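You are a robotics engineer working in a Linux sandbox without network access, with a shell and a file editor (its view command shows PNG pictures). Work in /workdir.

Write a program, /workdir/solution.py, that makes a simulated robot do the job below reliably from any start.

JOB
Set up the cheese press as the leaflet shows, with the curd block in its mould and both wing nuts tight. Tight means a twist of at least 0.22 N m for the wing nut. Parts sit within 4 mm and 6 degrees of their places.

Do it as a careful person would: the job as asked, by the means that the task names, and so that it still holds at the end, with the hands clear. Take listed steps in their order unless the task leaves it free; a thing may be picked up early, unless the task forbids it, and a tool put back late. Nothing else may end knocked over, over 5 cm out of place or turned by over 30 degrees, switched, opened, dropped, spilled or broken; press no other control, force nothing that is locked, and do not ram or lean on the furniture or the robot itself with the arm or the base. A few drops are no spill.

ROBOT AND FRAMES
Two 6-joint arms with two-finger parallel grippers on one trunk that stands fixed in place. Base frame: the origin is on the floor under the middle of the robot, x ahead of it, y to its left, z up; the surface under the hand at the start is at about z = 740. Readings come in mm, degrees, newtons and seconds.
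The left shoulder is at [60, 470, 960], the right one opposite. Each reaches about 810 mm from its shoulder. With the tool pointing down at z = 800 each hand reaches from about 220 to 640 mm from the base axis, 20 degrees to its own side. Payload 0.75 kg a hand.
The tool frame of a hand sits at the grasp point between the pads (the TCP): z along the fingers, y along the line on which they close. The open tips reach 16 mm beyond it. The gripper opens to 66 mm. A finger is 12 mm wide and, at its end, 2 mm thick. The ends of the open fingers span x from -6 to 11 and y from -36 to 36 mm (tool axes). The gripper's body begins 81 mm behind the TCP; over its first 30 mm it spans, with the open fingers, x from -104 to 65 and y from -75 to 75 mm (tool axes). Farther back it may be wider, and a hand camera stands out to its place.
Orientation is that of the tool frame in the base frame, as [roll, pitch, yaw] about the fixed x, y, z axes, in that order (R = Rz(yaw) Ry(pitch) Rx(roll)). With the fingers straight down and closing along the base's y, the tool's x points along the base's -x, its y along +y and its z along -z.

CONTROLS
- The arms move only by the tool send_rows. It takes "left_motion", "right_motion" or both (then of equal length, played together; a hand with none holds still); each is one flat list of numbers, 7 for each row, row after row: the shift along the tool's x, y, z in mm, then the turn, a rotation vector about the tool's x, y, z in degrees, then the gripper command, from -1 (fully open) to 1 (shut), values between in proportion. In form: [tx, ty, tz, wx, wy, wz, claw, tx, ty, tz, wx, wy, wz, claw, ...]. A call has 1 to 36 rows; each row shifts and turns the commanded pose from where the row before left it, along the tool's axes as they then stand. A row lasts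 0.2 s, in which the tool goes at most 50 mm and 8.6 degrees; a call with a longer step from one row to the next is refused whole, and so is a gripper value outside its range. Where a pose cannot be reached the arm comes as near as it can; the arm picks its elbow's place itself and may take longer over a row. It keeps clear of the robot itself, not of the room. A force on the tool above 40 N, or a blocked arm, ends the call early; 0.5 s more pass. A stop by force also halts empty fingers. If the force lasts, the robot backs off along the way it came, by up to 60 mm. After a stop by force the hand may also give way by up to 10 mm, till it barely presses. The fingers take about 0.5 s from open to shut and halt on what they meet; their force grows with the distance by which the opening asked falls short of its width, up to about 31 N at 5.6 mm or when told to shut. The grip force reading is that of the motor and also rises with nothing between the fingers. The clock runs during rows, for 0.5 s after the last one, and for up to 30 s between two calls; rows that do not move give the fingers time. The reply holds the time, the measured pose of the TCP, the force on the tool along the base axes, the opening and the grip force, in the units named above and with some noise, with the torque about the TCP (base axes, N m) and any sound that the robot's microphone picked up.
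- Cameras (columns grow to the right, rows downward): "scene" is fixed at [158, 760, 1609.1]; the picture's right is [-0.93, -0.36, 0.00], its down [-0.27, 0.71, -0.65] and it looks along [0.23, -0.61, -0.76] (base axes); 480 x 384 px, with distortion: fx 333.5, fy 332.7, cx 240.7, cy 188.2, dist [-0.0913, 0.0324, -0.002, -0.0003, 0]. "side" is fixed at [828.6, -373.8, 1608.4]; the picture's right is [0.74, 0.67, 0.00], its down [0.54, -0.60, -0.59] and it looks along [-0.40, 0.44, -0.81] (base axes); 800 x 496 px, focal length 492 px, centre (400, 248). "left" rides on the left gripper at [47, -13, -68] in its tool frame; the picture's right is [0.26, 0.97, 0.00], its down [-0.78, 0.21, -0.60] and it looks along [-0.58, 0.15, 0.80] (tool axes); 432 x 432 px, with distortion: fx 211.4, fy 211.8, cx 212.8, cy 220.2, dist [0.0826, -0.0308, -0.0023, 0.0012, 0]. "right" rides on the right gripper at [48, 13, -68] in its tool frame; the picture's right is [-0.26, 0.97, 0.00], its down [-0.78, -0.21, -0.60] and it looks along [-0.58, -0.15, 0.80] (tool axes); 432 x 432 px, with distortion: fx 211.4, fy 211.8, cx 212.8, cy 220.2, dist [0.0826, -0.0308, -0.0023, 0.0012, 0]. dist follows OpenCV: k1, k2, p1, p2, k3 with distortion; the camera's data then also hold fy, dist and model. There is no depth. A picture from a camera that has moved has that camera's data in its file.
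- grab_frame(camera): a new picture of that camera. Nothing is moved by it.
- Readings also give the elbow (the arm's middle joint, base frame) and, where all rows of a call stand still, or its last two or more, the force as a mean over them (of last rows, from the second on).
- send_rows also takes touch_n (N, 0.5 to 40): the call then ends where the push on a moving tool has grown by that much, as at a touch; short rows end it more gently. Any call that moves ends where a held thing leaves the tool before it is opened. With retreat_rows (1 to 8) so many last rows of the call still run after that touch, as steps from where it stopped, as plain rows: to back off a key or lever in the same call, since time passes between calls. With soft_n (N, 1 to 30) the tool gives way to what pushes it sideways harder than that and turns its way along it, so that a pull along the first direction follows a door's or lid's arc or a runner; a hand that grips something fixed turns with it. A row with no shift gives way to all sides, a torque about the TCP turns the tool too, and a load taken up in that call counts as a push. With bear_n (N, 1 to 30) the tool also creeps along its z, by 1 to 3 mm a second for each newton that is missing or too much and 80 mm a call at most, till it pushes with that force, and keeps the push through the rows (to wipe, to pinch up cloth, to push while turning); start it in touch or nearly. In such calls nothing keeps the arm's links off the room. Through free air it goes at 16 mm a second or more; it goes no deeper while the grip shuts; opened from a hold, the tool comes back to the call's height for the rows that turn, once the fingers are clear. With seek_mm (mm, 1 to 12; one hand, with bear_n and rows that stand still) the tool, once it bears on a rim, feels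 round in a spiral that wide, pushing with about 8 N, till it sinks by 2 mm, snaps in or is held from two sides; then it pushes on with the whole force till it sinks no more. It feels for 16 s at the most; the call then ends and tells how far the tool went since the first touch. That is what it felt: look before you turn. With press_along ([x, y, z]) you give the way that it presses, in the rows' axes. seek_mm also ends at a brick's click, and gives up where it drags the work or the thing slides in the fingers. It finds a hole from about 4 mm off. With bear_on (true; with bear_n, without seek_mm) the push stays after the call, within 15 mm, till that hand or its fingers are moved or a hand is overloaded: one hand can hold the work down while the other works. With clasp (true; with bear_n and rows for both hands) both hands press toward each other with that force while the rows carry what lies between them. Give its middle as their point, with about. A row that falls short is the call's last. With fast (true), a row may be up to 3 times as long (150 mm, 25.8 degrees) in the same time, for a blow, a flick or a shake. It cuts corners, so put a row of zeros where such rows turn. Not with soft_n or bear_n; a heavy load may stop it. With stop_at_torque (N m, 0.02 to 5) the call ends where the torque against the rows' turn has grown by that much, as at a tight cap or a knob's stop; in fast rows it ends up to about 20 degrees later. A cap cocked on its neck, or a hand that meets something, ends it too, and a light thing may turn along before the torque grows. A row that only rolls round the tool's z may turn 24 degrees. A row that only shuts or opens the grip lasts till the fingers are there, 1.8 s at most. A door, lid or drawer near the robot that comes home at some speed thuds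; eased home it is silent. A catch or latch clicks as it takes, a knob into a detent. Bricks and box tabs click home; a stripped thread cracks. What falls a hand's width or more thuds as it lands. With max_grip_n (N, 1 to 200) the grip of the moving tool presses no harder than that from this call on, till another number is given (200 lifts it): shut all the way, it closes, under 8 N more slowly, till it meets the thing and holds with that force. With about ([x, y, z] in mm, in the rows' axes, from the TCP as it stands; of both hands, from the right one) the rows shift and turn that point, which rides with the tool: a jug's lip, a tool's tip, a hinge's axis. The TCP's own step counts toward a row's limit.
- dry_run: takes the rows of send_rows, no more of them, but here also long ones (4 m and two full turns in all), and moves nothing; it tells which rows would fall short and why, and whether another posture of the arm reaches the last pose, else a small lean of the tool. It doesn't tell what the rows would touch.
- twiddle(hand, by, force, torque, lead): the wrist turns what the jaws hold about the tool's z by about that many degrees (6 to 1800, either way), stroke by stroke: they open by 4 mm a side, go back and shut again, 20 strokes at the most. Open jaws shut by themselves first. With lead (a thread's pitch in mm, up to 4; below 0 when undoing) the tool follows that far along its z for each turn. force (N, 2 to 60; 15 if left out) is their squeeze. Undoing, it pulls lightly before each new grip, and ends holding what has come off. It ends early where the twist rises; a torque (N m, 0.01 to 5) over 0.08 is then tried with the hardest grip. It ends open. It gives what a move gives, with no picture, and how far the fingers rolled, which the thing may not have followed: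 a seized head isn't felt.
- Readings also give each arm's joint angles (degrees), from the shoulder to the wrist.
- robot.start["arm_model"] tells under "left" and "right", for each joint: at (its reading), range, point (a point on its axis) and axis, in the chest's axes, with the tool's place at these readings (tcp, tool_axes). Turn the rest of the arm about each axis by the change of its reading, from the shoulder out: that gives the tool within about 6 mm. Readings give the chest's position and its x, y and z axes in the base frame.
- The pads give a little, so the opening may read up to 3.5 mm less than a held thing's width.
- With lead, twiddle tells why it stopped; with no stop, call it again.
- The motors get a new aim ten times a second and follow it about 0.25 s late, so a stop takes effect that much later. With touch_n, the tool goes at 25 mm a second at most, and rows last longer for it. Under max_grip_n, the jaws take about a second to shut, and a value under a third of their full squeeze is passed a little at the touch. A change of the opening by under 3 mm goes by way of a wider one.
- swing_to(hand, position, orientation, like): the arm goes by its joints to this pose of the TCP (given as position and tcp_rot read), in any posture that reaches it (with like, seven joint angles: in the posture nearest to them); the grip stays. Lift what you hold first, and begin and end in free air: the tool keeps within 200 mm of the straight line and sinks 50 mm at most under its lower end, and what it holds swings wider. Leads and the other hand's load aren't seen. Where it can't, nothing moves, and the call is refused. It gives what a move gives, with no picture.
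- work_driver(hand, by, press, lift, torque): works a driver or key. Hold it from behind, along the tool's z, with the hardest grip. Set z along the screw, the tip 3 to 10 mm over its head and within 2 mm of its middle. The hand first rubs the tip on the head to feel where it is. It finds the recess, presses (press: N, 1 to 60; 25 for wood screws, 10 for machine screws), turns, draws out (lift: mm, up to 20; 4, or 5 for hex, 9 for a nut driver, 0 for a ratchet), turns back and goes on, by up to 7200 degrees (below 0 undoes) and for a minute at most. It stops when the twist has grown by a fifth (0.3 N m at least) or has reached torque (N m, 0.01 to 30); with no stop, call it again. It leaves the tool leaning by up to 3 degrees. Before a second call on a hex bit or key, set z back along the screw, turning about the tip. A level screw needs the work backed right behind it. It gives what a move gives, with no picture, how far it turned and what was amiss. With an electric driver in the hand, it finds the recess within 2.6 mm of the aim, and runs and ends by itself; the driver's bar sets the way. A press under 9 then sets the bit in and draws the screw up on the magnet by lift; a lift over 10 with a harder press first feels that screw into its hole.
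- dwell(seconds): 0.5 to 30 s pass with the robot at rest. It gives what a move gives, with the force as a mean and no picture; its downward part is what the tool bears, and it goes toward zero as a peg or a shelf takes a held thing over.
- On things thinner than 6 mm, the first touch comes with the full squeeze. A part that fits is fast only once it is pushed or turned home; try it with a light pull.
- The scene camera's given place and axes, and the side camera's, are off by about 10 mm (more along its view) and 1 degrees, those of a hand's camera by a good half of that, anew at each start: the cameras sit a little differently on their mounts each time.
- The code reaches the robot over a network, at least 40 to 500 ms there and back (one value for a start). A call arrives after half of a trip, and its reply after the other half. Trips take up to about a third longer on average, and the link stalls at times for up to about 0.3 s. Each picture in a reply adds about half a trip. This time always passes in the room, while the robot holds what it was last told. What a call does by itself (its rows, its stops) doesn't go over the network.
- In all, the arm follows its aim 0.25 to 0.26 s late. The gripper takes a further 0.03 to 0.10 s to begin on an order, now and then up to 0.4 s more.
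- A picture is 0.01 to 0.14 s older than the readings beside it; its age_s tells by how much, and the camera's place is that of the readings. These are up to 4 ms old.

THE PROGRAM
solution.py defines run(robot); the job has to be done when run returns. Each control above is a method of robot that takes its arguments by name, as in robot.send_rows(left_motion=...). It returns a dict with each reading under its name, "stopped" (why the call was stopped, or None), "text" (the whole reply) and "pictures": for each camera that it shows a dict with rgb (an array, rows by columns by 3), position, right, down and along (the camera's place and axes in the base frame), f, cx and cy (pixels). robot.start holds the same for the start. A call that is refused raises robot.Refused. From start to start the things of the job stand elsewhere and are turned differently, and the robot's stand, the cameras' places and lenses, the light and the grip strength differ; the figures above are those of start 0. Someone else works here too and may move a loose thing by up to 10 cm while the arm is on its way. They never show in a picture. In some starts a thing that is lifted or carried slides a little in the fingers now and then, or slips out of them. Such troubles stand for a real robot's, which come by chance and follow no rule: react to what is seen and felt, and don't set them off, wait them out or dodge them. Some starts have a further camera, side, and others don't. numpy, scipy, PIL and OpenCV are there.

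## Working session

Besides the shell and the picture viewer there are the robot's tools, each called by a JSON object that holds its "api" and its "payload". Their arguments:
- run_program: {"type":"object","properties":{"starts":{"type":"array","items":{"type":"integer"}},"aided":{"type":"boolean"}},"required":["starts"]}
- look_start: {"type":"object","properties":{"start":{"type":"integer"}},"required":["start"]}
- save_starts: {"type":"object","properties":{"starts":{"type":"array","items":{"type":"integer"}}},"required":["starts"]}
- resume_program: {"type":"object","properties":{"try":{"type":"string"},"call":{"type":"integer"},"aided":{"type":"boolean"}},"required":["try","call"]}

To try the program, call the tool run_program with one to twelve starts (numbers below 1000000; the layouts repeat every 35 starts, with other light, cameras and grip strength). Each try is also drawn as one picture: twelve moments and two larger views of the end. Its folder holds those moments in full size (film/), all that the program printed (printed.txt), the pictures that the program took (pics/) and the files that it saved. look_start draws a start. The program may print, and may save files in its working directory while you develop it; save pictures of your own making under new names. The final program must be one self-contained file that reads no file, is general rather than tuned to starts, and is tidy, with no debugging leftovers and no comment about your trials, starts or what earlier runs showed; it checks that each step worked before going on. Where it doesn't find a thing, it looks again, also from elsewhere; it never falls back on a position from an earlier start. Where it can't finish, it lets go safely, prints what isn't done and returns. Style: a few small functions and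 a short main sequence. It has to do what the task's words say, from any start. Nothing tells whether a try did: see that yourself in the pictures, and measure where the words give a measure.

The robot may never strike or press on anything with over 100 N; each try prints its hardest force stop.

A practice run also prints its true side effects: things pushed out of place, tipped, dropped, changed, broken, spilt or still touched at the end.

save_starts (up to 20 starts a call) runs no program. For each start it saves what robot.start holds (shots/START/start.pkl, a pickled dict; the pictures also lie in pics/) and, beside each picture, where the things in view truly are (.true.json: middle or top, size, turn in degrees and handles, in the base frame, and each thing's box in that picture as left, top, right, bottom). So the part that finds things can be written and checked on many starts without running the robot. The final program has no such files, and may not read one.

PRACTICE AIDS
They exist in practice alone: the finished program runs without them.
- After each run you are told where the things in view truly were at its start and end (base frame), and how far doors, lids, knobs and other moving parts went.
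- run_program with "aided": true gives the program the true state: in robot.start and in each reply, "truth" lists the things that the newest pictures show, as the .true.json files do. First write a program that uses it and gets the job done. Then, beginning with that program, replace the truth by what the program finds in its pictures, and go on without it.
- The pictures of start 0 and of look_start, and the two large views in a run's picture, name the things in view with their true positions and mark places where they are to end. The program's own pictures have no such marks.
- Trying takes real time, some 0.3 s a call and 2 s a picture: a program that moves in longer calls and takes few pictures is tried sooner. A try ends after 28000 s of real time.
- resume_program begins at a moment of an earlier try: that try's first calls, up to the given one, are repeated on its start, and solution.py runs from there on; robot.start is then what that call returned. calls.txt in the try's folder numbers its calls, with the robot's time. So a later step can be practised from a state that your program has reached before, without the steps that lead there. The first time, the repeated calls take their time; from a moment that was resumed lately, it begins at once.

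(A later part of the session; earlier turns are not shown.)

```bash
cd /workdir; cat src/d_arm.py src/e_scene.py
```

```text
# ---------------------------------------------------------------- the arms

OPEN, CRUISE = 66.0, 990.0
SAG, FRICTION = np.array([(0, -0.85, -0.55, 0, 0, 0), (0.15, 0.68, 0.4, 0.12, 0.15, 0.16)])
LOWEST, HIGHEST = np.array([[-120, -150, 9, -150, 11, -172], [120, -8, 150, 150, 122, 172]])


class Mishap(Exception):
    """Something went otherwise than planned. The step is tried again after a fresh look."""


class Stuck(Exception):
    """The job cannot go on."""


class Arm:
    """`joints` are as read and `offset` makes them true. The motors' `aim` leads them by `sag` and by friction."""

    def __init__(self, robot, side):
        self.robot, self.side, self.sign = robot, side, 1 if side == "left" else -1
        model = robot.start["arm_model"][side]
        chest = frame(robot.start["chest position"], np.transpose(robot.start["chest axes"]))
        points = apply(chest, [model["point"][1], model["point"][3], model["point"][5], model["tcp"]])
        self.shoulder, self.links = points[0], norm(np.diff(points, axis=0), axis=1)
        self.offset, self.way, self.sag = np.zeros(6), np.zeros(6), np.array(SAG)
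        self.opening, self.least_width, self.aligned = OPEN, -math.inf, False
        self.read(robot.start)
        self.aim = self.goal = self.joints
        picture = robot.start["pictures"][side]
        self.nominal = inv(self.pose) @ camera_pose(picture)
        self.mount = find_mount(picture, self.nominal, self.width)

    def forward(self, q):
        upper, fore, last = self.links
        return (shift(*self.shoulder) @ turn("z", q[0]) @ turn("y", q[1]) @ shift(upper) @ turn("y", q[2]) @ shift(fore)
                @ turn("x", q[3]) @ turn("y", q[4]) @ turn("x", q[5]) @ shift(last) @ turn("y", 90))

    def inverse(self, pose):
        upper, fore, last = self.links
        x, y, z = pose[:3, 3] - last * pose[:3, 2] - self.shoulder
        span = math.hypot(x, y, z)
        bend = math.acos(min((span ** 2 - upper ** 2 - fore ** 2) / (2 * upper * fore), 1))
        pitch = -math.asin(z / span) - math.atan2(fore * math.sin(bend), upper + fore * math.cos(bend))
        arm = np.degrees([math.atan2(y, x), pitch, bend])
        m = (turn("z", arm[0]) @ turn("y", arm[1] + arm[2])).T @ pose @ turn("y", -90)
        return np.r_[arm, np.degrees([math.atan2(m[1, 0], -m[2, 0]), math.acos(m[0, 0]), math.atan2(m[0, 1], m[0, 2])])]

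    def true_pose(self, joints):
        return self.forward(joints + self.offset)

    @property
    def pose(self):
        return self.true_pose(self.joints)

    @property
    def lag(self):
        return norm((self.true_pose(self.goal) - self.pose)[:3, 3])

    def solve(self, pose):
        return self.inverse(pose) - self.offset

    def slack(self, pose):
        """Degrees between the joints at this pose and the nearest limit; below zero if it is out of reach."""
        joints = self.solve(pose)
        return min((joints - LOWEST).min(), (HIGHEST - joints).min())

    def bearing(self, spot):
        return heading(spot[:2] - self.shoulder[:2])

    def read(self, reply):
        self.stopped = bool(reply["stopped"]) or "out of reach" in reply["text"]
        self.width, self.posture = reply[self.side + "_grip_width"], reply[self.side + "_joint angles"]
        self.force, self.torque = reply[self.side + "_wrist_force"], reply[self.side + "_wrist_torque"]
        axes = Rotation.from_euler("xyz", reply[self.side + "_tcp_rot"], degrees=True).as_matrix()
        self.joints = self.inverse(frame(reply[self.side + "_position"], axes))

    def steps(self, aim, count):
        poses = [self.forward(q) for q in np.linspace(self.aim, aim, count + 1)]
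        return np.array([untwist(inv(a) @ b) for a, b in zip(poses, poses[1:])])

    def send(self, aims, pace=7.8, **options):
        """Plays the joint aims as rows. False if the robot stopped early."""
        rows = []
        for aim in aims:
            steps = self.steps(aim, 6)
            count = math.ceil(6 * max(norm(steps[:, :3], axis=1).max() / 44, norm(steps[:, 3:], axis=1).max() / pace, 0.01))
            rows += [[*step, 1 - 2 * self.opening / OPEN] for step in self.steps(aim, count).round(6).tolist()]
            self.aim = aim
        for i in range(0, len(rows), 36):
            self.read(self.robot.send_rows(**{self.side + "_motion": sum(rows[i:i + 36], [])}, **options))
            if self.stopped:
                self.aim, self.goal, self.way, self.aligned = self.joints, self.joints, np.zeros(6), False
            if self.width < self.least_width:
                self.least_width = -math.inf
                raise Mishap("the part has left the fingers")
            if self.stopped:
                return False
        return True

    def steer(self, goals, free=True, **options):
        """Goes through joint goals, leading each joint against its friction. In free air it learns the sag."""
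        aims = []
        for goal in goals:
            self.way = np.where(abs(goal - self.goal) > 0.02, np.sign(goal - self.goal), self.way)
            self.goal = goal
            aims.append(goal + self.sag + FRICTION * self.way)
        arrived = self.send(aims, **options)
        if free:
            self.sag = np.clip(self.sag + 0.4 * np.clip(self.goal - self.joints, -1, 1), -2.5, 2.5)
            if not arrived or self.lag > 18:
                self.aim, self.goal, self.aligned = self.joints + self.sag * arrived, self.joints, False
                raise Mishap("the arm was held up")
        return arrived

    def follow(self, poses, free=True, **options):
        return self.steer(map(self.solve, poses), free, **options)

    def move(self, pose, pace=40.0, free=True, **options):
        return self.follow(line(self.pose, pose, pace), free, **options)

    def settle(self, pose, tolerance=0.5):
        """Comes down to the pose, then trims the waist and the wrist until the tool is plumb with it."""
        if self.pose[2, 3] > pose[2, 3] + 14:
            self.move(shift(z=10) @ pose, 10)
        self.sink(pose)
        self.trim(pose, tolerance)

    def trim(self, pose, tolerance):
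        sag = self.sag.copy()
        for _ in range(7):
            error = (pose - self.pose)[:2, 3]
            if norm(error) < tolerance:
                return
            slopes = [(self.true_pose(self.joints + step) - self.pose)[:2, 3] for step in np.eye(6)[[0, 4]]]
            self.sag[[0, 4]] += np.clip(np.linalg.solve(np.transpose(slopes), error), -0.3, 0.3)
            self.steer([self.goal], free=False)
        if norm(error) > 2:
            self.sag = sag

    def roll(self, angle, **options):
        """Turns the last joint alone, and returns the angle that it made."""
        before, step = self.joints[5], np.eye(6)[5] * angle
        self.goal = self.goal + step
        self.send([self.aim + step], **options)
        return self.joints[5] - before

    def ease(self):
        """Stops pressing on whatever the tool has met."""
        if self.lag > 2.5:
            self.move(shift(z=0.3) @ self.pose, free=False)

    def sink(self, pose):
        """Goes straight down to the pose or until something bears the tool. Returns the height that is left."""
        height = self.pose[2, 3] - pose[2, 3]
        while 1 < (left := self.pose[2, 3] - pose[2, 3]) < height + 7:
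            steps = height - np.linspace(0, min(0.7 * left + 0.3, 6), 4)[1:]
            height = steps[-1]
            if not self.follow([shift(z=z) @ pose for z in steps], free=False):
                break
        return self.pose[2, 3] - pose[2, 3]

    def wriggle(self, pose):
        """Sinks to the pose. Where the tool catches, it circles under light pressure. True if it gets there."""
        for radius in (2.5, 4, 5.5, 3, 4.5):
            if (height := self.sink(pose)) < 5:
                return True
            self.follow([shift(*apply(turn("z", 40 * i), (radius * min(i / 4, 1, 5 - i / 4), 0, height - 4)) + pose[:3, 3])
                         @ turn("z", radius / 7 * math.sin(i * 0.47)) @ frame((0, 0, 0), pose[:3, :3]) for i in range(1, 21)], free=False)
        return self.sink(pose) < 5

    def lift(self, height, pace=20.0):
        self.move(self.above(self.pose, self.pose[2, 3] + height), pace)

    def above(self, pose, height=CRUISE):
        """The pose raised to a height, and drawn in as far as the reach asks for."""
        pose = shift(z=max(height - pose[2, 3], 0)) @ pose
        inward = shift(*apply(turn("z", self.bearing(pose[:2, 3])), (-4, 0, 0)))
        for _ in range(60):
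            joints = self.solve(pose)
            if joints[2] > LOWEST[2] + 1 and (joints < HIGHEST - 1)[[1, 4]].all():
                break
            pose = inward @ pose
        return pose

    def align(self):
        """Rows count from the robot's own command, which is unknown at first and after a stop. A swing sets it outright."""
        self.move(self.above(self.pose), free=False)
        pose = self.forward(self.aim)
        with suppress(self.robot.Refused):
            self.read(self.robot.swing_to(hand=self.side, position=pose[:3, 3].tolist(), like=self.posture,
                                          orientation=Rotation.from_matrix(pose[:3, :3]).as_euler("xyz", degrees=True).tolist()))
            self.aligned = True

    def travel(self, pose):
        """Up, across at cruising height, and down."""
        if not self.aligned:
            self.align()
        up, over = self.above(self.pose), self.above(pose)
        return self.follow(line(self.pose, up) + [over] + line(over, pose))

    def park(self):
        self.travel(flat(260, 480 * self.sign, 0, 1020) @ downward())

    def grip(self, opening, **options):
        self.opening = opening
        self.send([self.aim], **options)

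    def look(self):
        picture = self.robot.grab_frame(camera=self.side)["pictures"][self.side]
        view = View(picture)
        view.pose = self.mount
        view.cover(Shape(fingers(self.width), step=50), np.eye(4))
        self.joints = self.inverse(camera_pose(picture) @ inv(self.nominal))
        view.arm, view.joints, view.pose = self, self.joints, self.pose @ self.mount
        return view

# ---------------------------------------------------------------- finding the parts

LEVEL, ROUGH, TILTED = (10, 10, 1.5, 0.7, 0.7, 6), (15, 15, 15, 4, 4, 6), (10, 10, 8, 10, 10, 6)
SCATTER = np.random.default_rng(0).normal(size=(48, 6)) * np.resize((1, 1, 0.4), (48, 1))


class Part:
    def __init__(self, kind, pose):
        self.kind, self.shape, self.pose = kind, SHAPES[kind], pose
        self.seat = self.hold = None
        self.sightings, self.doubtful, self.missed = [], False, np.zeros(2)

    @property
    def spot(self):
        return self.pose[:2, 3]


def solids(parts, but=None):
    return [(part.shape, part.pose) for part in parts if part is not but]


def gap(shape, pose, others):
    """The least distance from a shape to the others; below zero where they overlap."""
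    least = 99.0
    for other, place in others:
        if norm(pose[:3, 3] - place[:3, 3]) < shape.radius + other.radius + 50:
            relative = inv(place) @ pose
            least = min(least, other.distances(apply(relative, shape.probes)).min(),
                        shape.distances(apply(inv(relative), other.probes)).min())
    return least


def sight(view, kind, pose, spread, others, prior=None):
    """Fits a part in a view, and scores the fit by its edges and colour."""
    shape = SHAPES[kind]
    spans = (8, 6, 4, 3, 2, 2) if shape.radius > 40 else (4, 3, 2, 2)
    found = view.fit(shape, pose, spread, others, prior, spans)
    return found._replace(quality=found.quality * view.agreement(kind, found.pose, others))


def search(view, kind, pose, spread, others):
    """The best of several fits that start round about the pose."""
    best = sight(view, kind, pose, spread, others)
    for step in SCATTER[:12 if kind == "base" else None] * np.minimum(spread, SHAPES[kind].radius / 5 * np.repeat((1, 9), 3)):
        if best.quality > 0.5 + 0.15 * (kind != "base"):
            break
        best = max(best, sight(view, kind, best.pose @ twist(step), spread, others, pose), key=lambda found: found.quality)
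    return best


def find(views, kind, known, count=1, spread=LEVEL):
    """The `count` best supported parts of a kind that lie on the table, clear of the known ones."""
    others, seen = solids(known), []
    spread = np.maximum(spread, TILTED) if kind == "curd" else spread
    for view in views:
        taken = np.zeros(view.blind.shape, np.uint8)
        for part in known:
            taken |= cv2.dilate(view.silhouette(part.shape, part.pose), np.ones((3, 3)))
        in_front = [(part.shape, part.pose) for part in known if part.kind in ("base", "mould", "curd")]
        for guess in view.guesses(kind, TABLE + 6 * (kind == "curd"), taken, count + 2):
            found = sight(view, kind, guess, spread, in_front)
            if found.quality > 0.27 and found.share > 0.2 and (taken & view.mask(kind) == 0).any():
                seen.append((view, found))
    parts = []
    while seen and len(parts) < count:
        weights = np.array([(s.quality - 0.15) * s.share for _, s in seen])
        spots = np.array([s.pose[:2, 3] for _, s in seen])
        distances = norm(spots[:, None] - spots, axis=2)
        near = distances < 12 + 3 * spread[2] * (kind != "curd") + SHAPES[kind].radius / 15
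        best = (near @ weights + weights).argmax()
        part = Part(kind, seen[best][1].pose)
        closest = {seen[i][0]: seen[i][1] for i in np.argsort(weights) if near[best, i]}
        if gap(part.shape, part.pose, others + solids(parts)) > -10 and not behind_leaflet(part, known):
            part.sightings = [(view, inv(view.pose) @ s.pose, s.information) for view, s in closest.items() if s.share > 0.4 or kind == "leaflet"]
            parts.append(part)
        seen = [s for s, distance in zip(seen, distances[best]) if distance > 15]
    return parts


def behind_leaflet(part, known):
    places = [apply(inv(other.pose), part.pose[:3, 3]) for other in known if other.kind == "leaflet"]
    return any(abs(x) < 230 and y > -96 for x, y, _ in places)


def calibrate(arms, parts):
    """Finds the joint offsets with which all sightings of each part agree and the parts lie flat on the table."""
    size = 6 * (len(arms) + len(parts))
    for tolerance in (60, 20, 8, 4, 3, 3):
        matrix, pull = np.zeros((size, size)), np.zeros(size)
        matrix[:12, :12], pull[:12] = np.eye(12) / 9, -np.concatenate([arm.offset for arm in arms]) / 9
        for i, part in enumerate(parts):
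            own = np.arange(6) + 6 * (len(arms) + i)
            level = flat(*part.spot, heading(part.pose[:, 0]))
            stiffness = np.array((99, 99, 10, 15, 15, 99) if part.kind in ("curd", "leaflet") else (99, 99, 0.4, 0.2, 0.2, 99)) ** -2.0
            matrix[own, own] += stiffness
            pull[own] -= stiffness * untwist(inv(level) @ part.pose)
            for view, local, information in part.sightings:
                arm = view.arm
                poses = [arm.true_pose(view.joints + nudge) @ arm.mount @ local for nudge in np.eye(7, 6, -1) * 0.01]
                half_turn = turn("z", 0 if poses[0][:3, 0] @ part.pose[:3, 0] > 0 else 180)
                errors = np.array([untwist(inv(pose) @ part.pose @ half_turn) for pose in poses])
                slopes = np.zeros((6, size))
                slopes[:, np.arange(6) + 6 * arms.index(arm)] = (errors[1:] - errors[0]).T * 100
                slopes[:, own] = np.kron(np.eye(2), half_turn[:3, :3])
                weight = inv(2 * inv(information + 1e-4 * np.eye(6)) + np.diag(np.repeat((0.7, 0.25), 3) ** 2))
                weight /= 1 + errors[0] @ weight @ errors[0] / tolerance ** 2
                matrix += slopes.T @ weight @ slopes
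                pull -= slopes.T @ weight @ errors[0]
        steps = np.linalg.solve(matrix, pull).reshape(-1, 6)
        for arm, step in zip(arms, steps):
            arm.offset += step
        for part, step in zip(parts, steps[len(arms):]):
            part.pose = part.pose @ twist(step)
```

```bash
cd /workdir; cat src/f_plan.py
```

```text
# ---------------------------------------------------------------- planning

STATION = flat(337, -47, 128)
PLATFORM = Shape([box(60, 1300, 0, 92, 145)], step=40), shift(z=TABLE)
BACK, PULL = shift(z=-50), 75
LEANS = (-40, -30, -20, -10, 0, 10, 15, 20, 30, 40, 45, 50)
Fit = namedtuple("Fit", "width height offset seat entry drop", defaults=[0])
FITS = {"grid": Fit(58, 11, 28, 35, 57, 10), "mould": Fit(58, 36, 28, 47, 57), "curd": Fit(46, 36, 20, 47, 97, 26),
        "block": Fit(22, 29, 14, 87, 97), "bar": Fit(36, 11, 0, 127, ROD_TOP),
        "sleeve": Fit(22, 12, 0, 145, ROD_TOP), "nut": Fit(18, 11, 0, 165, ROD_TOP, 3)}
Carry = namedtuple("Carry", "cost arm source approach hold width opening goal", defaults=[None] * 7)
Tow = namedtuple("Tow", "cost arm tools track")


def symmetries(kind):
    return [turn("z", yaw) for yaw in range(0, 360, 30 if kind == "sleeve" else 180)]


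@lru_cache(None)
def holds(kind):
    """Ways to hold a part, the plainest first: the cost, the width, and in the part's frame the tool before and after it shuts.

    Meeting a part askew lends the arm more reach. The pads straighten a tall part; a nut can also be had by its wings."""
    fit, ways = FITS[kind], []
    grips = [(0, fit.width, np.eye(4), np.eye(4))]
    grips += [(5, fit.width, turn("x", angle), np.eye(4)) for angle in (10, -10) if fit.height > 20]
    if kind == "nut":
        grips += [(4, fit.width, *[turn("z", angle)] * 2) for angle in (25, -25)] + [(6, 46, *[shift(z=7) @ turn("z", 90)] * 2)]
        grips += [(7, 4, shift(-18, 0, 6) @ turn("z", angle), shift(-18, 0, 6)) for angle in (0, 30, -30)]
    for offset, lean, (cost, width, before, after) in product({*np.linspace(-fit.offset, fit.offset, 9)}, LEANS, grips):
        place, tool = shift(offset, 0, fit.height), downward(lean) @ shift(-3, 0, -8)
        ways.append((cost + (lean / 25) ** 2 + (offset / 25) ** 2, width, place @ before @ tool, place @ after @ tool))
    return sorted(ways, key=lambda way: way[0])


def tip_height(tool, opening=0):
    return apply(tool, np.vstack(fingers(opening)))[:, 2].min()


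def strain(arm, tools, opening, others):
    """The cost of having the hand at these poses: it grows near joint limits and obstacles, and is infinite beyond them."""
    slack = min(map(arm.slack, tools))
    if slack < 1.5 or apply(tools[0], hand(opening).corners)[:, 2].min() < TABLE - 2:
        return math.inf
    room = min(gap(hand(opening), tool, others + [PLATFORM]) for tool in tools)
    return math.inf if room < 2.5 else max(10 - slack, 0) ** 2 / 25 + max(12 - room, 0) ** 2 / 25


def pickups(arms, part, others):
    """The ways in which a hand can take the part, roughly the best first."""
    for (cost, width, approach, hold), yaw, arm in product(holds(part.kind), symmetries(part.kind), arms):
        tool = part.pose @ yaw @ approach
        if arm.slack(tool) > 1.5:
            extra, opening = min((strain(arm, [tool, tool @ BACK], opening, others) + penalty, opening)
                                 for opening, penalty in {min(width + 12, OPEN): 1, min(width + 26, OPEN): 0}.items())
            if extra < math.inf and gap(hand(opening), tool, [(part.shape, part.pose)]) > 1:
                yield Carry(cost + extra, arm, part.pose @ yaw, approach, hold, width, opening)


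def seat_on(base, kind, side):
    """Where a part belongs: in the middle of the base, or on the rod to the robot's left (side 1) or right (-1)."""
    return base @ shift((kind in ("sleeve", "nut")) * side * ROD * np.sign(base[1, 0]), 0, FITS[kind].seat)


def seating(arm, kind, hold, seat, others):
    """The cost of setting a part on its seat in this hold, and the way round in which it is least."""
    fit, options = FITS[kind], [(math.inf, None)]
    if kind != "nut" or hold[2, 2] < -0.999:
        for goal in [seat @ yaw for yaw in symmetries("sleeve" if kind == "nut" else kind)]:
            tools = [shift(z=z) @ goal @ hold for z in (max(fit.drop, 5), fit.entry - fit.seat + 40)]
            cost = abs(arm.solve(tools[0])[5] + 130 * (kind == "nut")) / 150
            if cost < min(option[0] for option in options):
                options.append((cost + strain(arm, tools, loosened(kind), others), goal))
    return min(options, key=lambda option: option[0])


def plan_seating(arms, part, seat, others):
    """The best way to carry a part straight to its seat, or None."""
    best = Carry(math.inf)
    for pickup in pickups(arms, part, others):
        if pickup.cost > best.cost + 2:
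            break
        cost, goal = seating(pickup.arm, part.kind, pickup.hold, seat, others)
        if pickup.cost + cost < best.cost and pickup.width == FITS[part.kind].width:
            best = pickup._replace(cost=pickup.cost + cost, goal=goal)
    return best if best.arm else None


def plan_taker(arms, part, base, side):
    """The arm that had best seat a part, and its hold."""
    seat, ways = seat_on(base, part.kind, side), []
    for arm, (cost, *_, hold) in product(arms, holds(part.kind)):
        cost += norm(arm.shoulder[:2] - part.spot) / 25
        if cost < min((way.cost for way in ways), default=math.inf):
            ways.append(Carry(cost + seating(arm, part.kind, hold, seat, [(SHAPES["base"], base)])[0], arm, hold=hold))
    return min(ways, key=lambda way: way.cost)


def loosened(kind):
    return min(FITS[kind].width + 10, OPEN)


def plan_shift(arms, part, taker, others, taboo):
    """The best way to take a part to a free place that suits its taker, or None."""
    ways = sorted(islice(pickups(arms, part, others), 16), key=lambda way: way.cost)[:8]
    return plan_landing(ways, part, taker, others, taboo) if ways else None


def plan_landing(ways, part, taker, others, taboo):
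    goals, shoulder = [], taker.arm.shoulder[:2]
    for x, y, yaw in product(range(240, 601, 30), range(-520, 581, 30), (0, 45, -45, 90)):
        goal = flat(x, y, heading((x, y) - shoulder) + yaw)
        goals.append((max(abs(norm((x, y) - shoulder) - 400) - 80, 0) / 25 + norm((x, y) - part.spot) / 150 + abs(yaw) / 90, goal))
    best = Carry(math.inf)
    for price, goal in sorted(goals, key=lambda pair: pair[0]):
        if price + ways[0].cost > best.cost:
            break
        places = [goal @ yaw for yaw in symmetries(part.kind)]
        options = [(way, place) for way in ways for place in places if way.arm.slack(place @ way.hold) > 5]
        if not options or (room := gap(part.shape, goal, others + taboo + [PLATFORM])) < 20:
            continue
        price += max(50 - room, 0) / 10 + min(strain(taker.arm, [max((place @ taker.hold for place in places), key=taker.arm.slack)], 50, others), 15)
        for way, place in options:
            cost = price + way.cost + abs(way.arm.solve(place @ way.hold)[5]) / 200
            if cost < best.cost:
                cost += strain(way.arm, [shift(z=z) @ place @ way.hold for z in (0, 50)], way.opening, others)
                best = min(best, way._replace(cost=cost, goal=place), key=lambda way: way.cost)
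    return best if best.arm else None


def plan_pull(arms, part, others):
    """The arm, and the poses between which its shut fingertips draw a far part nearer, from behind it or else from on top."""
    pulls = []
    for arm, along, beyond, lean in product(arms, (0, 0.4, -0.4, 0.8, -0.8), (22, 10, -8), range(20, 51, 5)):
        spot = apply(part.pose, (along * part.shape.corners[:, 0].max(), 0, 0))[:2]
        ray = flat(*spot, arm.bearing(spot))
        edge = (part.shape.distances(apply(inv(part.pose) @ ray, np.outer(range(130), (1, 0, 0)) + (0, 0, 6))) < 0).sum()
        start, end = [ray @ shift(edge + beyond - PULL * k, 0, 3) @ downward(lean - 12 * k) @ shift(-9, 0, -15) for k in (0, 1)]
        if arm.slack(start) > 1.5:
            drawn = shift(*-PULL * ray[:3, 0]) @ part.pose
            cost = strain(arm, [start, shift(z=60) @ start, end], 0, others) + 3 * abs(along) + lean / 15 + 3 * (beyond < 0) - beyond / 15
            pulls.append((cost + max(5 - gap(part.shape, drawn, others), 0) / 3, arm, start, end))
    return min((pull for pull in pulls if pull[0] < math.inf), key=lambda pull: pull[0], default=None)


def rods(pose):
    return apply(pose, [(ROD, 0, 0), (-ROD, 0, 0)])[:, :2]


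def plan_tow(arms, front, rear, goal, swing):
    """Pulls the rod at `front` to the goal, straight or swinging round the other rod, which trails behind."""
    a, b = complex(*front - rear), complex(*goal - rear)
    spots = [rear + (z.real, z.imag) for z in (a * (b / a) ** k if swing else a + (b - a) * k for k in np.linspace(0, 1, 13))]
    track = []
    for spot in spots:
        rear = spot + (rear - spot) * 2 * ROD / norm(rear - spot)
        track.append(flat(*(spot + rear) / 2, heading(spot - rear)))
    for lean, arm in product((25, 30, 35, 40, 45), arms):
        tools = [flat(*spot, arm.bearing(spot), TABLE + 110) @ downward(lean) @ shift(-3) for spot in spots]
        if min(min(arm.slack(tool), arm.slack(shift(z=85) @ tool)) for tool in tools) > 8:
            return Tow(lean / 10 + norm(goal - front) / 100, arm, tools, track)
    return Tow(50, None, None, track)


def plan_tows(arms, base, others):
    """The one or two pulls that bring the base to the station with the least in their way."""
    plans = []
    for (front, rear), (near, far) in product(permutations(rods(base.pose)), permutations(rods(STATION))):
        tows = [plan_tow(arms, front, rear, near, norm(rear - far) < 30)]
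        held, trailed = rods(tows[0].track[-1])
        if norm(trailed - far) > 12:
            tows.append(plan_tow(arms, trailed, held, far, True))
        track = [(base.shape, pose) for tow in tows for pose in tow.track[2::2]]
        blocking = [part for part in others if gap(part.shape, part.pose, track) < 18]
        cost = sum(tow.cost for tow in tows) + sum(3 if part.kind in FITS else 30 for part in blocking)
        cost += 30 * (min(apply(pose, base.shape.corners)[:, 0].min() for _, pose in track) < 185)
        if tows[0].arm and norm(front - near) > 8:
            plans.append((cost, tows[0], track, [part for part in blocking if part.kind in FITS]))
    if not plans:
        raise Stuck("the base is out of reach")
    return min(plans, key=lambda plan: plan[0])[1:]
```

```bash
cd /workdir; cat src/g_work.py
```

```text
# ---------------------------------------------------------------- the work

LOOKOUTS = ((290, 450, 15, 0), (300, 220, 0, -10), (280, 40, -10, 0), (420, 60, -45, 10), (460, 200, 0, 0), (480, 400, -15, -10))
LATTICE = [np.array((x, y * side)) for side in (-1, 1) for y in (90, 270, 450) for x in (660, 490, 320)]
COUNTS = {kind: 1 + (kind in ("sleeve", "nut")) for kind in COLOURS}
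NEAR, HELD = (6, 6, 0.7, 0.7, 0.7, 5), (3, 0.4, 3, 0.7, 5, 0.7)
STANDING, KNOWN = (3, 3, 2, 0.5, 0.5, 1.5), (0.4, 0.4, 0.4, 0.15, 0.15, 0.25)
SEATED, THREADED = (3, 3, 3, 2, 2, 2), (2, 2, 2, 0.3, 0.3, 40)
PITCH, TIGHT, FORK, PAD, IDLE = 1.25, 0.36, 26, 3.5, 52


class Bench:
    def __init__(self, robot):
        self.robot, self.parts = robot, []
        self.arms = [Arm(robot, side) for side in ("left", "right")]
        self.busy = self.arms[0]

    def use(self, arm):
        if arm is not self.busy:
            self.busy.park()
        self.busy = arm
        return arm

    def nearer(self, spot):
        return min(self.arms, key=lambda arm: norm(arm.shoulder[:2] - spot))

    def loose(self, *kinds):
        return [part for part in self.parts if part.kind in kinds and part.seat is None]

    @property
    def base(self):
        return self.loose("base")[0]

    def is_stationed(self, tolerance):
        return min(norm(ends - rods(STATION), axis=1).max() for ends in permutations(rods(self.base.pose))) < tolerance

    def place(self, part, pose):
        """Notes where a part is; what is seated goes with the base."""
        part.pose = min((pose @ yaw for yaw in symmetries(part.kind)), key=lambda pose: norm(pose - part.pose))
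        for other in self.parts:
            if other.seat is not None:
                other.pose = self.base.pose @ other.seat

    # ------------------------------------------------------------ looking

    def peer(self, spot, swing=0):
        """A picture of a spot on the table, from cruising height."""
        arm = self.use(self.nearer(spot))
        bearing, distance = arm.bearing(spot), norm(spot - arm.shoulder[:2])
        radius = np.clip(distance - 90, 260, 520)
        lean = np.clip((distance - radius - 90) / 6, -25, 15)
        arm.travel(arm.above(flat(*arm.shoulder[:2], bearing - swing / 4) @ shift(radius) @ turn("z", swing) @ downward(lean)))
        return arm.look()

    def refit(self, view, part, spread=NEAR):
        """Corrects a part's pose by a picture. False if it does not show where it should, None if that place is hidden."""
        pose = part.pose
        if spread != KNOWN and part.kind != "curd" and pose[2, 3] < TABLE + 6 and pose[2, 2] > 0.995:
            pose = flat(*part.spot, heading(pose[:, 0]))
        spread = np.maximum(spread, {"curd": (0, 0, 4, 6, 6, 0), "nut": (0, 0, 0, 0, 0, 20)}.get(part.kind, 0))
        found = search(view, part.kind, pose, spread, solids(self.parts, part))
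        if found.quality < 0.22 or found.share < 0.08:
            return False if found.share > 0.15 else None
        self.place(part, found.pose)
        return True

    def miss(self, part):
        """A part that does not show from close by is sought from above. If it is there after all, it is trusted next time."""
        if norm(part.spot - part.missed) > 5:
            part.missed = part.spot
            raise Mishap(f"the {part.kind} does not show where it was")

    def confirm(self, arm, part, spread=NEAR):
        """A close look before the hand goes down."""
        planned, part.doubtful = part.spot, True
        if not self.refit(arm.look(), part, spread):
            self.miss(part)
        if norm(part.spot - planned) > 12:
            raise Mishap(f"the {part.kind} has moved")

    def relocate(self, part):
        """Looks for a part where it was believed to be, then round about, then all over the table."""
        views = [self.peer(part.spot)]
        if self.refit(views[0], part, LEVEL):
            return
        known = [other for other in self.parts if other is not part and (other.seat is None or part.kind != "base")]
        for spot, swing in [(part.spot, 40), (part.spot, -40)] + [(spot, swing) for swing in (0, 35) for spot in LATTICE]:
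            views.append(self.peer(spot, swing))
            for found in find(views[-2:], part.kind, known):
                return self.place(part, found.pose)
        raise Stuck(f"the {part.kind} cannot be found")

    def inspect(self, arm, part):
        """Measures how the part lies in the hand, where it may have slid or swung, and returns the picture."""
        view, believed, spin = arm.look(), arm.pose @ inv(part.hold), 20 * (part.kind == "nut")
        pads, slides = arm.pose @ shift(3, 0, 8), np.arange(-3, part.shape.corners[:, 2].max() / 2.5 + 3, 3)
        starts = [shift(z=-slide) @ pads @ turn("y", swing) @ inv(pads) @ believed @ turn("z", yaw)
                  for slide, swing, yaw in product(slides, (0, 7, -7, 15, -15), {0, spin, -spin})]
        colour, freedom = (0, 80) if part.kind == "block" else (0.5, 200)
        found = max((view.fit(part.shape, start, np.add(HELD, (0, 0, 0, 0, 0, spin / 2))) for start in starts),
                    key=lambda found: found.quality + colour * view.agreement(part.kind, found.pose)
                    - norm(untwist(inv(believed) @ found.pose)[:5]) / freedom)
        part.pose, part.hold = found.pose, inv(found.pose) @ arm.pose
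        if found.quality < 0.3 or norm(untwist(inv(believed) @ found.pose)[3:5]) > 12:
            raise Mishap(f"the {part.kind} has shifted in the fingers")
        return view

    # ------------------------------------------------------------ handling

    def pick(self, part, way):
        """Takes a part as planned, after a close look."""
        arm, part.pose = self.use(way.arm), way.source
        arm.opening = way.opening
        arm.travel(way.source @ way.approach @ BACK)
        self.confirm(arm, part)
        tool = part.pose @ way.approach
        if arm.slack(tool) < 0:
            part.doubtful = False
            raise Mishap(f"the {part.kind} is too far for this grip")
        arm.move(tool @ shift(z=-27))
        arm.trim(tool @ shift(z=-27), 1.5)
        arm.move(tool @ shift(z=-8), 6)
        if arm.sink(tool) > 4.5:
            raise Mishap(f"the fingers do not get round the {part.kind}")
        arm.ease()
        if abs(arm.force[2]) < 5:
            arm.trim(tool, 2)
        hold = way.hold @ shift(*(inv(tool) @ arm.pose)[:3, 3] * (1, 0, 1))
        arm.grip(0, max_grip_n=12 if part.kind == "curd" else 200)
        width = min(way.width, FITS[part.kind].width)
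        if not max(width - 3.5, 1.5) < arm.width < way.width + 3:
            arm.grip(way.opening)
            raise Mishap(f"the {part.kind} was not caught")
        part.hold, arm.least_width = hold, max(width - 5, 1.5)
        arm.lift(30, 12)

    def carry(self, arm, part, goal):
        """Takes the tool to the goal low over the table, and higher where something is in the way."""
        others = solids(self.parts, part) + [PLATFORM]

        def clear(tool):
            pose = tool @ inv(part.hold)
            return (apply(pose, part.shape.corners)[:, 2].min() > TABLE + 25 and gap(hand(loosened(part.kind)), tool, others) > 16
                    and min(gap(part.shape, shift(z=-slide) @ pose, others) for slide in (0, 22)) > 16)

        change = arm.solve(goal) - arm.joints
        path = [arm.true_pose(arm.joints + k * change) for k in np.linspace(0, 1, 2 + int(max(abs(change) / (3, 5, 5, 8, 8, 8))))]
        heights = [next((z for z in np.arange(tool[2, 3], CRUISE, 12) if clear(arm.above(tool, z))), CRUISE) for tool in path]
        path = [arm.above(tool, max(heights[max(i - 1, 0):i + 3])) for i, tool in enumerate(path)]
        arm.follow(line(arm.pose, path[0], 25) + path[1:] + line(path[-1], goal, 25))

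    def let_go(self, arm, part):
        part.pose, part.hold, arm.least_width = arm.pose @ inv(part.hold), None, -math.inf
        arm.ease()
        arm.grip(min(arm.width + 11, OPEN), max_grip_n=200)
        arm.lift(55)

    def put_down(self, arm, part, goal):
        self.carry(arm, part, shift(z=30) @ goal @ part.hold)
        arm.sink(shift(z=-3) @ goal @ part.hold)
        self.let_go(arm, part)
        part.pose = flat(*part.spot, heading(part.pose[:, 0]))
        part.doubtful = not self.refit(arm.look(), part)

    def recover(self):
        """After a mishap: sets down what the hand still holds, and looks for whatever may have moved."""
        arm = self.busy
        for part in self.parts:
            if part.hold is not None and arm.least_width > -math.inf:
                arm.lift(40)
                held = Carry(0, arm, hold=shift(z=max(-tip_height(part.hold), 0)) @ part.hold, opening=loosened(part.kind))
                way = plan_landing([held], part, held, solids(self.parts, part), [])
                if not way:
                    raise Stuck(f"there is no room for the {part.kind}")
                self.put_down(arm, part, way.goal)
            elif part.hold is not None:
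                fallen = arm.pose @ inv(part.hold)
                part.pose, part.hold = flat(*fallen[:2, 3], heading(fallen[:, 0])), None
                arm.grip(OPEN, max_grip_n=200)
        for part in self.parts:
            if part.doubtful:
                self.relocate(part)
                part.doubtful = False

    def insert(self, arm, part, seat):
        """Lowers the held part to its seat on the base. Where it does not go in, tries again a little to the side."""
        fit = FITS[part.kind]
        rise = fit.entry - fit.seat

        def tool(z, aside=(0, 0)):
            pose = shift(*aside, z) @ self.base.pose @ seat @ part.hold
            if arm.slack(pose) < -3:
                raise Mishap(f"the {part.kind} cannot reach its seat in this grip")
            return pose

        def has_gone_in(depth):
            self.inspect(arm, part)
            error = untwist(inv(self.base.pose @ seat) @ part.pose)
            return error[2] < depth + 5 and norm(error[3:5]) < 4

        self.carry(arm, part, tool(rise + 40))
        self.base.doubtful, seen = True, [self.refit(self.inspect(arm, part), self.base, KNOWN)]
        for attempt in range(6):
            aside = apply(turn("z", 137 * attempt), (0.7 * attempt ** 0.5, 0, 0))[:2]
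            arm.follow([tool(rise + 16)])
            seen.append(self.refit(self.inspect(arm, part), self.base, KNOWN))
            if False in seen and True not in seen:
                self.miss(self.base)
            arm.settle(tool(rise + 4, aside))
            depth = rise + 9 - tip_height(part.hold) if part.kind == "curd" else fit.drop - 1
            home = tool(depth, aside)
            if self.start_thread(arm, part, home) if part.kind == "nut" else arm.wriggle(home) and has_gone_in(depth):
                if part.kind == "curd":
                    arm.trim(tool(depth), 0.7)
                self.base.doubtful = False
                return
            arm.move(arm.above(arm.pose, tool(rise + 16)[2, 3] + 6), 6, free=False)
        raise Mishap(f"the {part.kind} does not go in")

    def is_seated(self, view, part, seat):
        self.refit(view, self.base, STANDING)
        goal, enclosed = self.base.pose @ seat, part.kind in ("curd", "block")
        found = sight(view, part.kind, goal, LEVEL if enclosed else SEATED, solids(self.parts, part))
        error = untwist(inv(goal) @ found.pose)
        return found.quality > 0.42 - 0.15 * enclosed and norm(error[:2]) < 5 and (enclosed or abs(error[2]) < 4.5)

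    def start_thread(self, arm, nut, home):
        """Sets the nut on the rod's end and turns it under light pressure. True if it then holds against a pull."""
        arm.sink(home)
        start, nut.turned, nut.bears = upright(arm.pose @ inv(nut.hold)), 165 - arm.joints[5], False
        arm.follow([start @ turn("z", 1400 * k) @ shift(2.2 * math.sin(math.pi * min(1.5 * k, 1)), 0, -4 - k)
                    @ turn("z", -(1400 + nut.turned) * k) @ nut.hold for k in np.linspace(0, 1, 45)[1:]], free=False)
        level = arm.pose
        for pull in range(2, 17, 2):
            arm.move(shift(z=pull) @ level, free=False)
            rise = arm.pose[2, 3] - level[2, 3]
            if rise > 6 or arm.force[2] < -7 and rise < pull - 2:
                break
        held = rise < 6 or arm.force[2] < -9
        if held:
            arm.move(shift(z=-1) @ level, free=False)
        return held

    def straddle(self, arm, nut, offset=0.0):
        """Sets the half-open fingers to both sides of the hub, between the wings, with a stroke of the wrist ahead."""
        def stance():
            pose = flat(*nut.spot, heading(nut.pose[:, 0]), self.base.pose[2, 3] + ROD_TOP + 9)
            return min((pose @ yaw @ downward() @ shift(-offset) for yaw in symmetries("nut")), key=lambda tool: abs(arm.solve(tool)[5] + 80))

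        self.use(arm).grip(OPEN)
        if offset or not arm.aligned or norm((stance() - arm.pose)[:3, 3]) > 8:
            arm.travel(shift(z=35) @ stance())
            self.sight_nut(arm.look(), nut)
            arm.settle(stance(), 1)
        else:
            arm.roll(arm.solve(stance())[5] - arm.goal[5], pace=22)
        arm.grip(FORK)
        if arm.width > FORK + 3:
            arm.grip(OPEN)
            arm.lift(35)
            raise Mishap("the fingers have met the nut's wings")

    def sight_nut(self, view, nut):
        found = search(view, "nut", nut.pose, THREADED, solids(self.parts, nut))
        if found.quality < 0.18:
            nut.seat, nut.doubtful = None, True
            raise Mishap("the nut is not on its rod")
        nut.pose = upright(found.pose)
        nut.seat = inv(self.base.pose) @ nut.pose

    def advance(self, nut, angle):
        """Notes how far the nut went with a stroke of that angle, the first part of which is idle."""
        angle = max(angle - IDLE, 0)
        nut.pose = nut.pose @ shift(z=-PITCH * angle / 360) @ turn("z", -angle)
        nut.seat, nut.turned = inv(self.base.pose) @ nut.pose, nut.turned + angle

    def tow(self, tow):
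        """Pinches a rod and draws the base along."""
        arm, base = self.use(tow.arm), self.base
        arm.opening = 40
        arm.travel(shift(z=85) @ tow.tools[0])
        self.confirm(arm, base)
        slip = min(rods(base.pose) - rods(tow.track[0])[0], key=norm)
        tools = [shift(*slip * k) @ tool for k, tool in zip(np.linspace(1, 0, len(tow.tools)), tow.tools)]
        arm.settle(tools[0], 1.5)
        arm.grip(0)
        lead = np.zeros(3)
        for tool in tools[1:] + tools[-1:] * 2:
            if not 4 < arm.width < 11 or arm.slack(shift(*lead) @ tool) < 0 or not arm.follow([shift(*lead) @ tool], free=False):
                break
            lead += 0.6 * (tool[:3, 3] - arm.pose[:3, 3])
            lead *= min(1, 70 / (norm(lead) + 1e-9))
        arm.ease()
        self.place(base, tow.track[np.argmin([norm(tool[:3, 3] - arm.pose[:3, 3]) for tool in tools])])
        arm.grip(40)
        arm.lift(85)

    def draw_near(self, part):
        """Hooks a far part with the shut fingers and slides it toward the arm."""
        plan = plan_pull(self.arms, part, solids(self.parts, part))
        if not plan:
            raise Stuck(f"the {part.kind} is out of reach")
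        _, arm, start, end = plan
        self.use(arm).opening = OPEN
        arm.travel(arm.above(start, start[2, 3] + 100))
        self.confirm(arm, part)
        arm.grip(0)
        arm.move(shift(z=30) @ start)
        level = shift(z=max(arm.sink(start) - 4, 0))
        arm.follow(line(level @ start, level @ end, 8), free=False)
        part.pose = shift(*(end - start)[:2, 3] * 0.6) @ part.pose
        arm.lift(50)
        arm.grip(OPEN)

    def move_aside(self, part, side=1, taboo=()):
        """Sets a part down in a free place from where it can be seated. False if no hand can take it."""
        taker = plan_taker(self.arms, part, self.base.pose if self.is_stationed(25) else STATION, side)
        way = plan_shift(self.arms, part, taker, solids(self.parts, part), [(SHAPES["base"], STATION), *taboo])
        if way:
            self.pick(part, way)
            self.put_down(way.arm, part, way.goal)
        return bool(way)

    def make_accessible(self, part, side):
        """Moves the part to a handier place, or a neighbour out of the way of the fingers, or draws the part nearer."""
        neighbours = [other for other in self.loose(*FITS) if other is not part and gap(part.shape, part.pose, solids([other])) < 45]
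        crowded = next(pickups(self.arms, part, solids(set(self.parts) - {part, *neighbours})), None)
        if not (self.move_aside(part, side) or crowded and any(map(self.move_aside, neighbours))):
            self.draw_near(part)

    # ------------------------------------------------------------ steps, each true once it is done

    def survey(self):
        """Finds the parts, and with their help the arms' joint offsets."""
        views = []
        self.arms[1].park()
        for arm, (x, y, yaw, lean) in product(self.arms, LOOKOUTS):
            self.use(arm).travel(flat(x, y * arm.sign, yaw * arm.sign, CRUISE + 5) @ downward(lean))
            views.append(arm.look())
        for kinds, spread in ((("leaflet", "base", "bar", "mould", "board", "grid", "block"), ROUGH), (COUNTS, LEVEL)):
            self.parts = []
            for kind in kinds:
                self.parts += find(views, kind, self.parts, COUNTS[kind], spread)
            calibrate(self.arms, self.parts)
            for view in views:
                view.pose = view.arm.true_pose(view.joints) @ view.arm.mount
        for kind in ("base", "bar", "mould", "block", "curd", "sleeve", "nut"):
            while len(self.loose(kind)) < COUNTS[kind]:
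                self.parts.append(Part(kind, flat(560, 300 if kind in ("mould", "curd") else -300, 0)))
                self.relocate(self.parts[-1])
        return True

    def uncover_grid(self):
        """Takes the curd off the grid, where it may lie and even hide it."""
        curd = self.loose("curd")[0]
        if not self.loose("grid"):
            self.parts.append(Part("grid", flat(*curd.spot, heading(curd.pose[:, 0]))))
        grid = self.loose("grid")[0]
        if gap(curd.shape, curd.pose, solids([grid])) > 4:
            return True
        if not self.move_aside(curd):
            self.draw_near(curd)
        grid.doubtful = True

    def fetch_base(self):
        """Brings the base to where the hands can stand upright over both rods."""
        if self.is_stationed(13):
            return True
        tow, track, blocking = plan_tows(self.arms, self.base, [part for part in self.parts if part is not self.base and part.seat is None])
        if not any(self.move_aside(part, taboo=track) for part in blocking):
            self.tow(tow)
            for part in blocking:
                part.doubtful = True

    def seated(self, kind, side=0):
        return next((part for part in self.parts if part.kind == kind and part.seat is not None
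                     and side * (part.spot - self.base.spot)[1] >= 0), None)

    def install(self, kind, side=0):
        if self.seated(kind, side):
            return True
        if not self.is_stationed(25) and not self.fetch_base():
            return False
        seat = seat_on(self.base.pose, kind, side)
        ways = [(plan_seating(self.arms, part, seat, solids(self.parts, part)), part) for part in self.loose(kind)]
        way, part = min(ways, key=lambda pair: (pair[1].pose[2, 3] < TABLE + 25, pair[0].cost if pair[0] else 100 + norm(pair[1].spot - seat[:2, 3])))
        if not way:
            return self.make_accessible(part, side)
        arm, seat = way.arm, inv(self.base.pose) @ way.goal
        self.use(arm).opening = OPEN
        arm.travel(shift(z=FITS[kind].entry - FITS[kind].seat + 40) @ way.goal @ way.hold)
        self.confirm(arm, self.base, STANDING)
        self.base.doubtful = False
        self.pick(part, way)
        self.insert(arm, part, seat)
        if kind == "nut":
            seat, part.arm = inv(self.base.pose) @ upright(arm.pose @ inv(part.hold)), arm
        self.let_go(arm, part)
        if kind == "nut" or self.is_seated(arm.look(), part, seat):
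            part.seat, part.pose, part.doubtful = seat, self.base.pose @ seat, False

    def run_down(self, side, angle=math.inf):
        """Spins a nut on by its wings until it has made that angle or begins to bear."""
        if not self.install("nut", side):
            return False
        nut = self.seated("nut", side)
        while nut.turned < angle and not nut.bears:
            if nut.turned > 3600:
                nut.seat, nut.doubtful = None, True
                raise Mishap("the nut turns without going down")
            self.straddle(nut.arm, nut)
            self.advance(nut, nut.arm.roll(165 - nut.arm.joints[5], pace=16 if nut.turned < 1600 else 5, stop_at_torque=0.13))
            nut.bears = nut.arm.stopped and nut.turned > 1400
        nut.arm.grip(OPEN)
        return True

    def tighten(self, side):
        """Pushes both wings round in small steps until the twist is well above the mark."""
        if not self.run_down(side):
            return False
        nut = self.seated("nut", side)
        arm = nut.arm
        self.straddle(arm, nut, PAD)
        start, wrist, angle = arm.true_pose(arm.goal) @ shift(PAD), arm.joints[5], 25
        while arm.joints[5] < 160 and arm.torque[2] < TIGHT and norm(apply(arm.pose, (PAD, 0, 0))[:2] - nut.spot) < 6:
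            angle += 3 if angle > IDLE - 15 else 6
            arm.follow([start @ turn("z", angle) @ shift(-PAD)], free=False)
        tight = arm.torque[2] >= TIGHT and angle > IDLE - 25
        self.advance(nut, arm.joints[5] - wrist)
        arm.roll(-15)
        arm.grip(OPEN)
        arm.lift(40)
        return tight

    def persist(self, step, *arguments):
        for _ in range(16):
            try:
                self.recover()
                if step(*arguments):
                    return
            except Mishap as mishap:
                print(f"Trying again: {mishap}.")
        raise Stuck("it went wrong too often")

    def withdraw(self):
        """Sets down what is held and takes the hands clear."""
        for part in self.parts:
            part.doubtful = False
        for action in (self.recover, lambda: self.busy.grip(OPEN, max_grip_n=200), self.busy.park):
            with suppress(Exception):
                action()


def run(robot):
    bench = Bench(robot)
    steps = [("find the parts", bench.survey), ("uncover the grid", bench.uncover_grid), ("place the base", bench.fetch_base)]
    steps += [(f"fit the {kind}", bench.install, kind) for kind in ("grid", "mould", "curd", "block", "bar")]
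    steps += [("fit the right sleeve", bench.install, "sleeve", -1), ("fit the left sleeve", bench.install, "sleeve", 1),
              ("screw on the right nut", bench.run_down, -1, 1900), ("screw on the left nut", bench.run_down, 1),
              ("tighten the left nut", bench.tighten, 1), ("tighten the right nut", bench.tighten, -1),
              ("check the left nut", bench.tighten, 1), ("check the right nut", bench.tighten, -1)]
    try:
        while steps:
            bench.persist(*steps[0][1:])
            steps.pop(0)
        print("The press is set up.")
    except Exception as reason:
        print(f"Gave up: {reason}. Not done: {', '.join(step[0] for step in steps)}.")
    finally:
        bench.withdraw()
```

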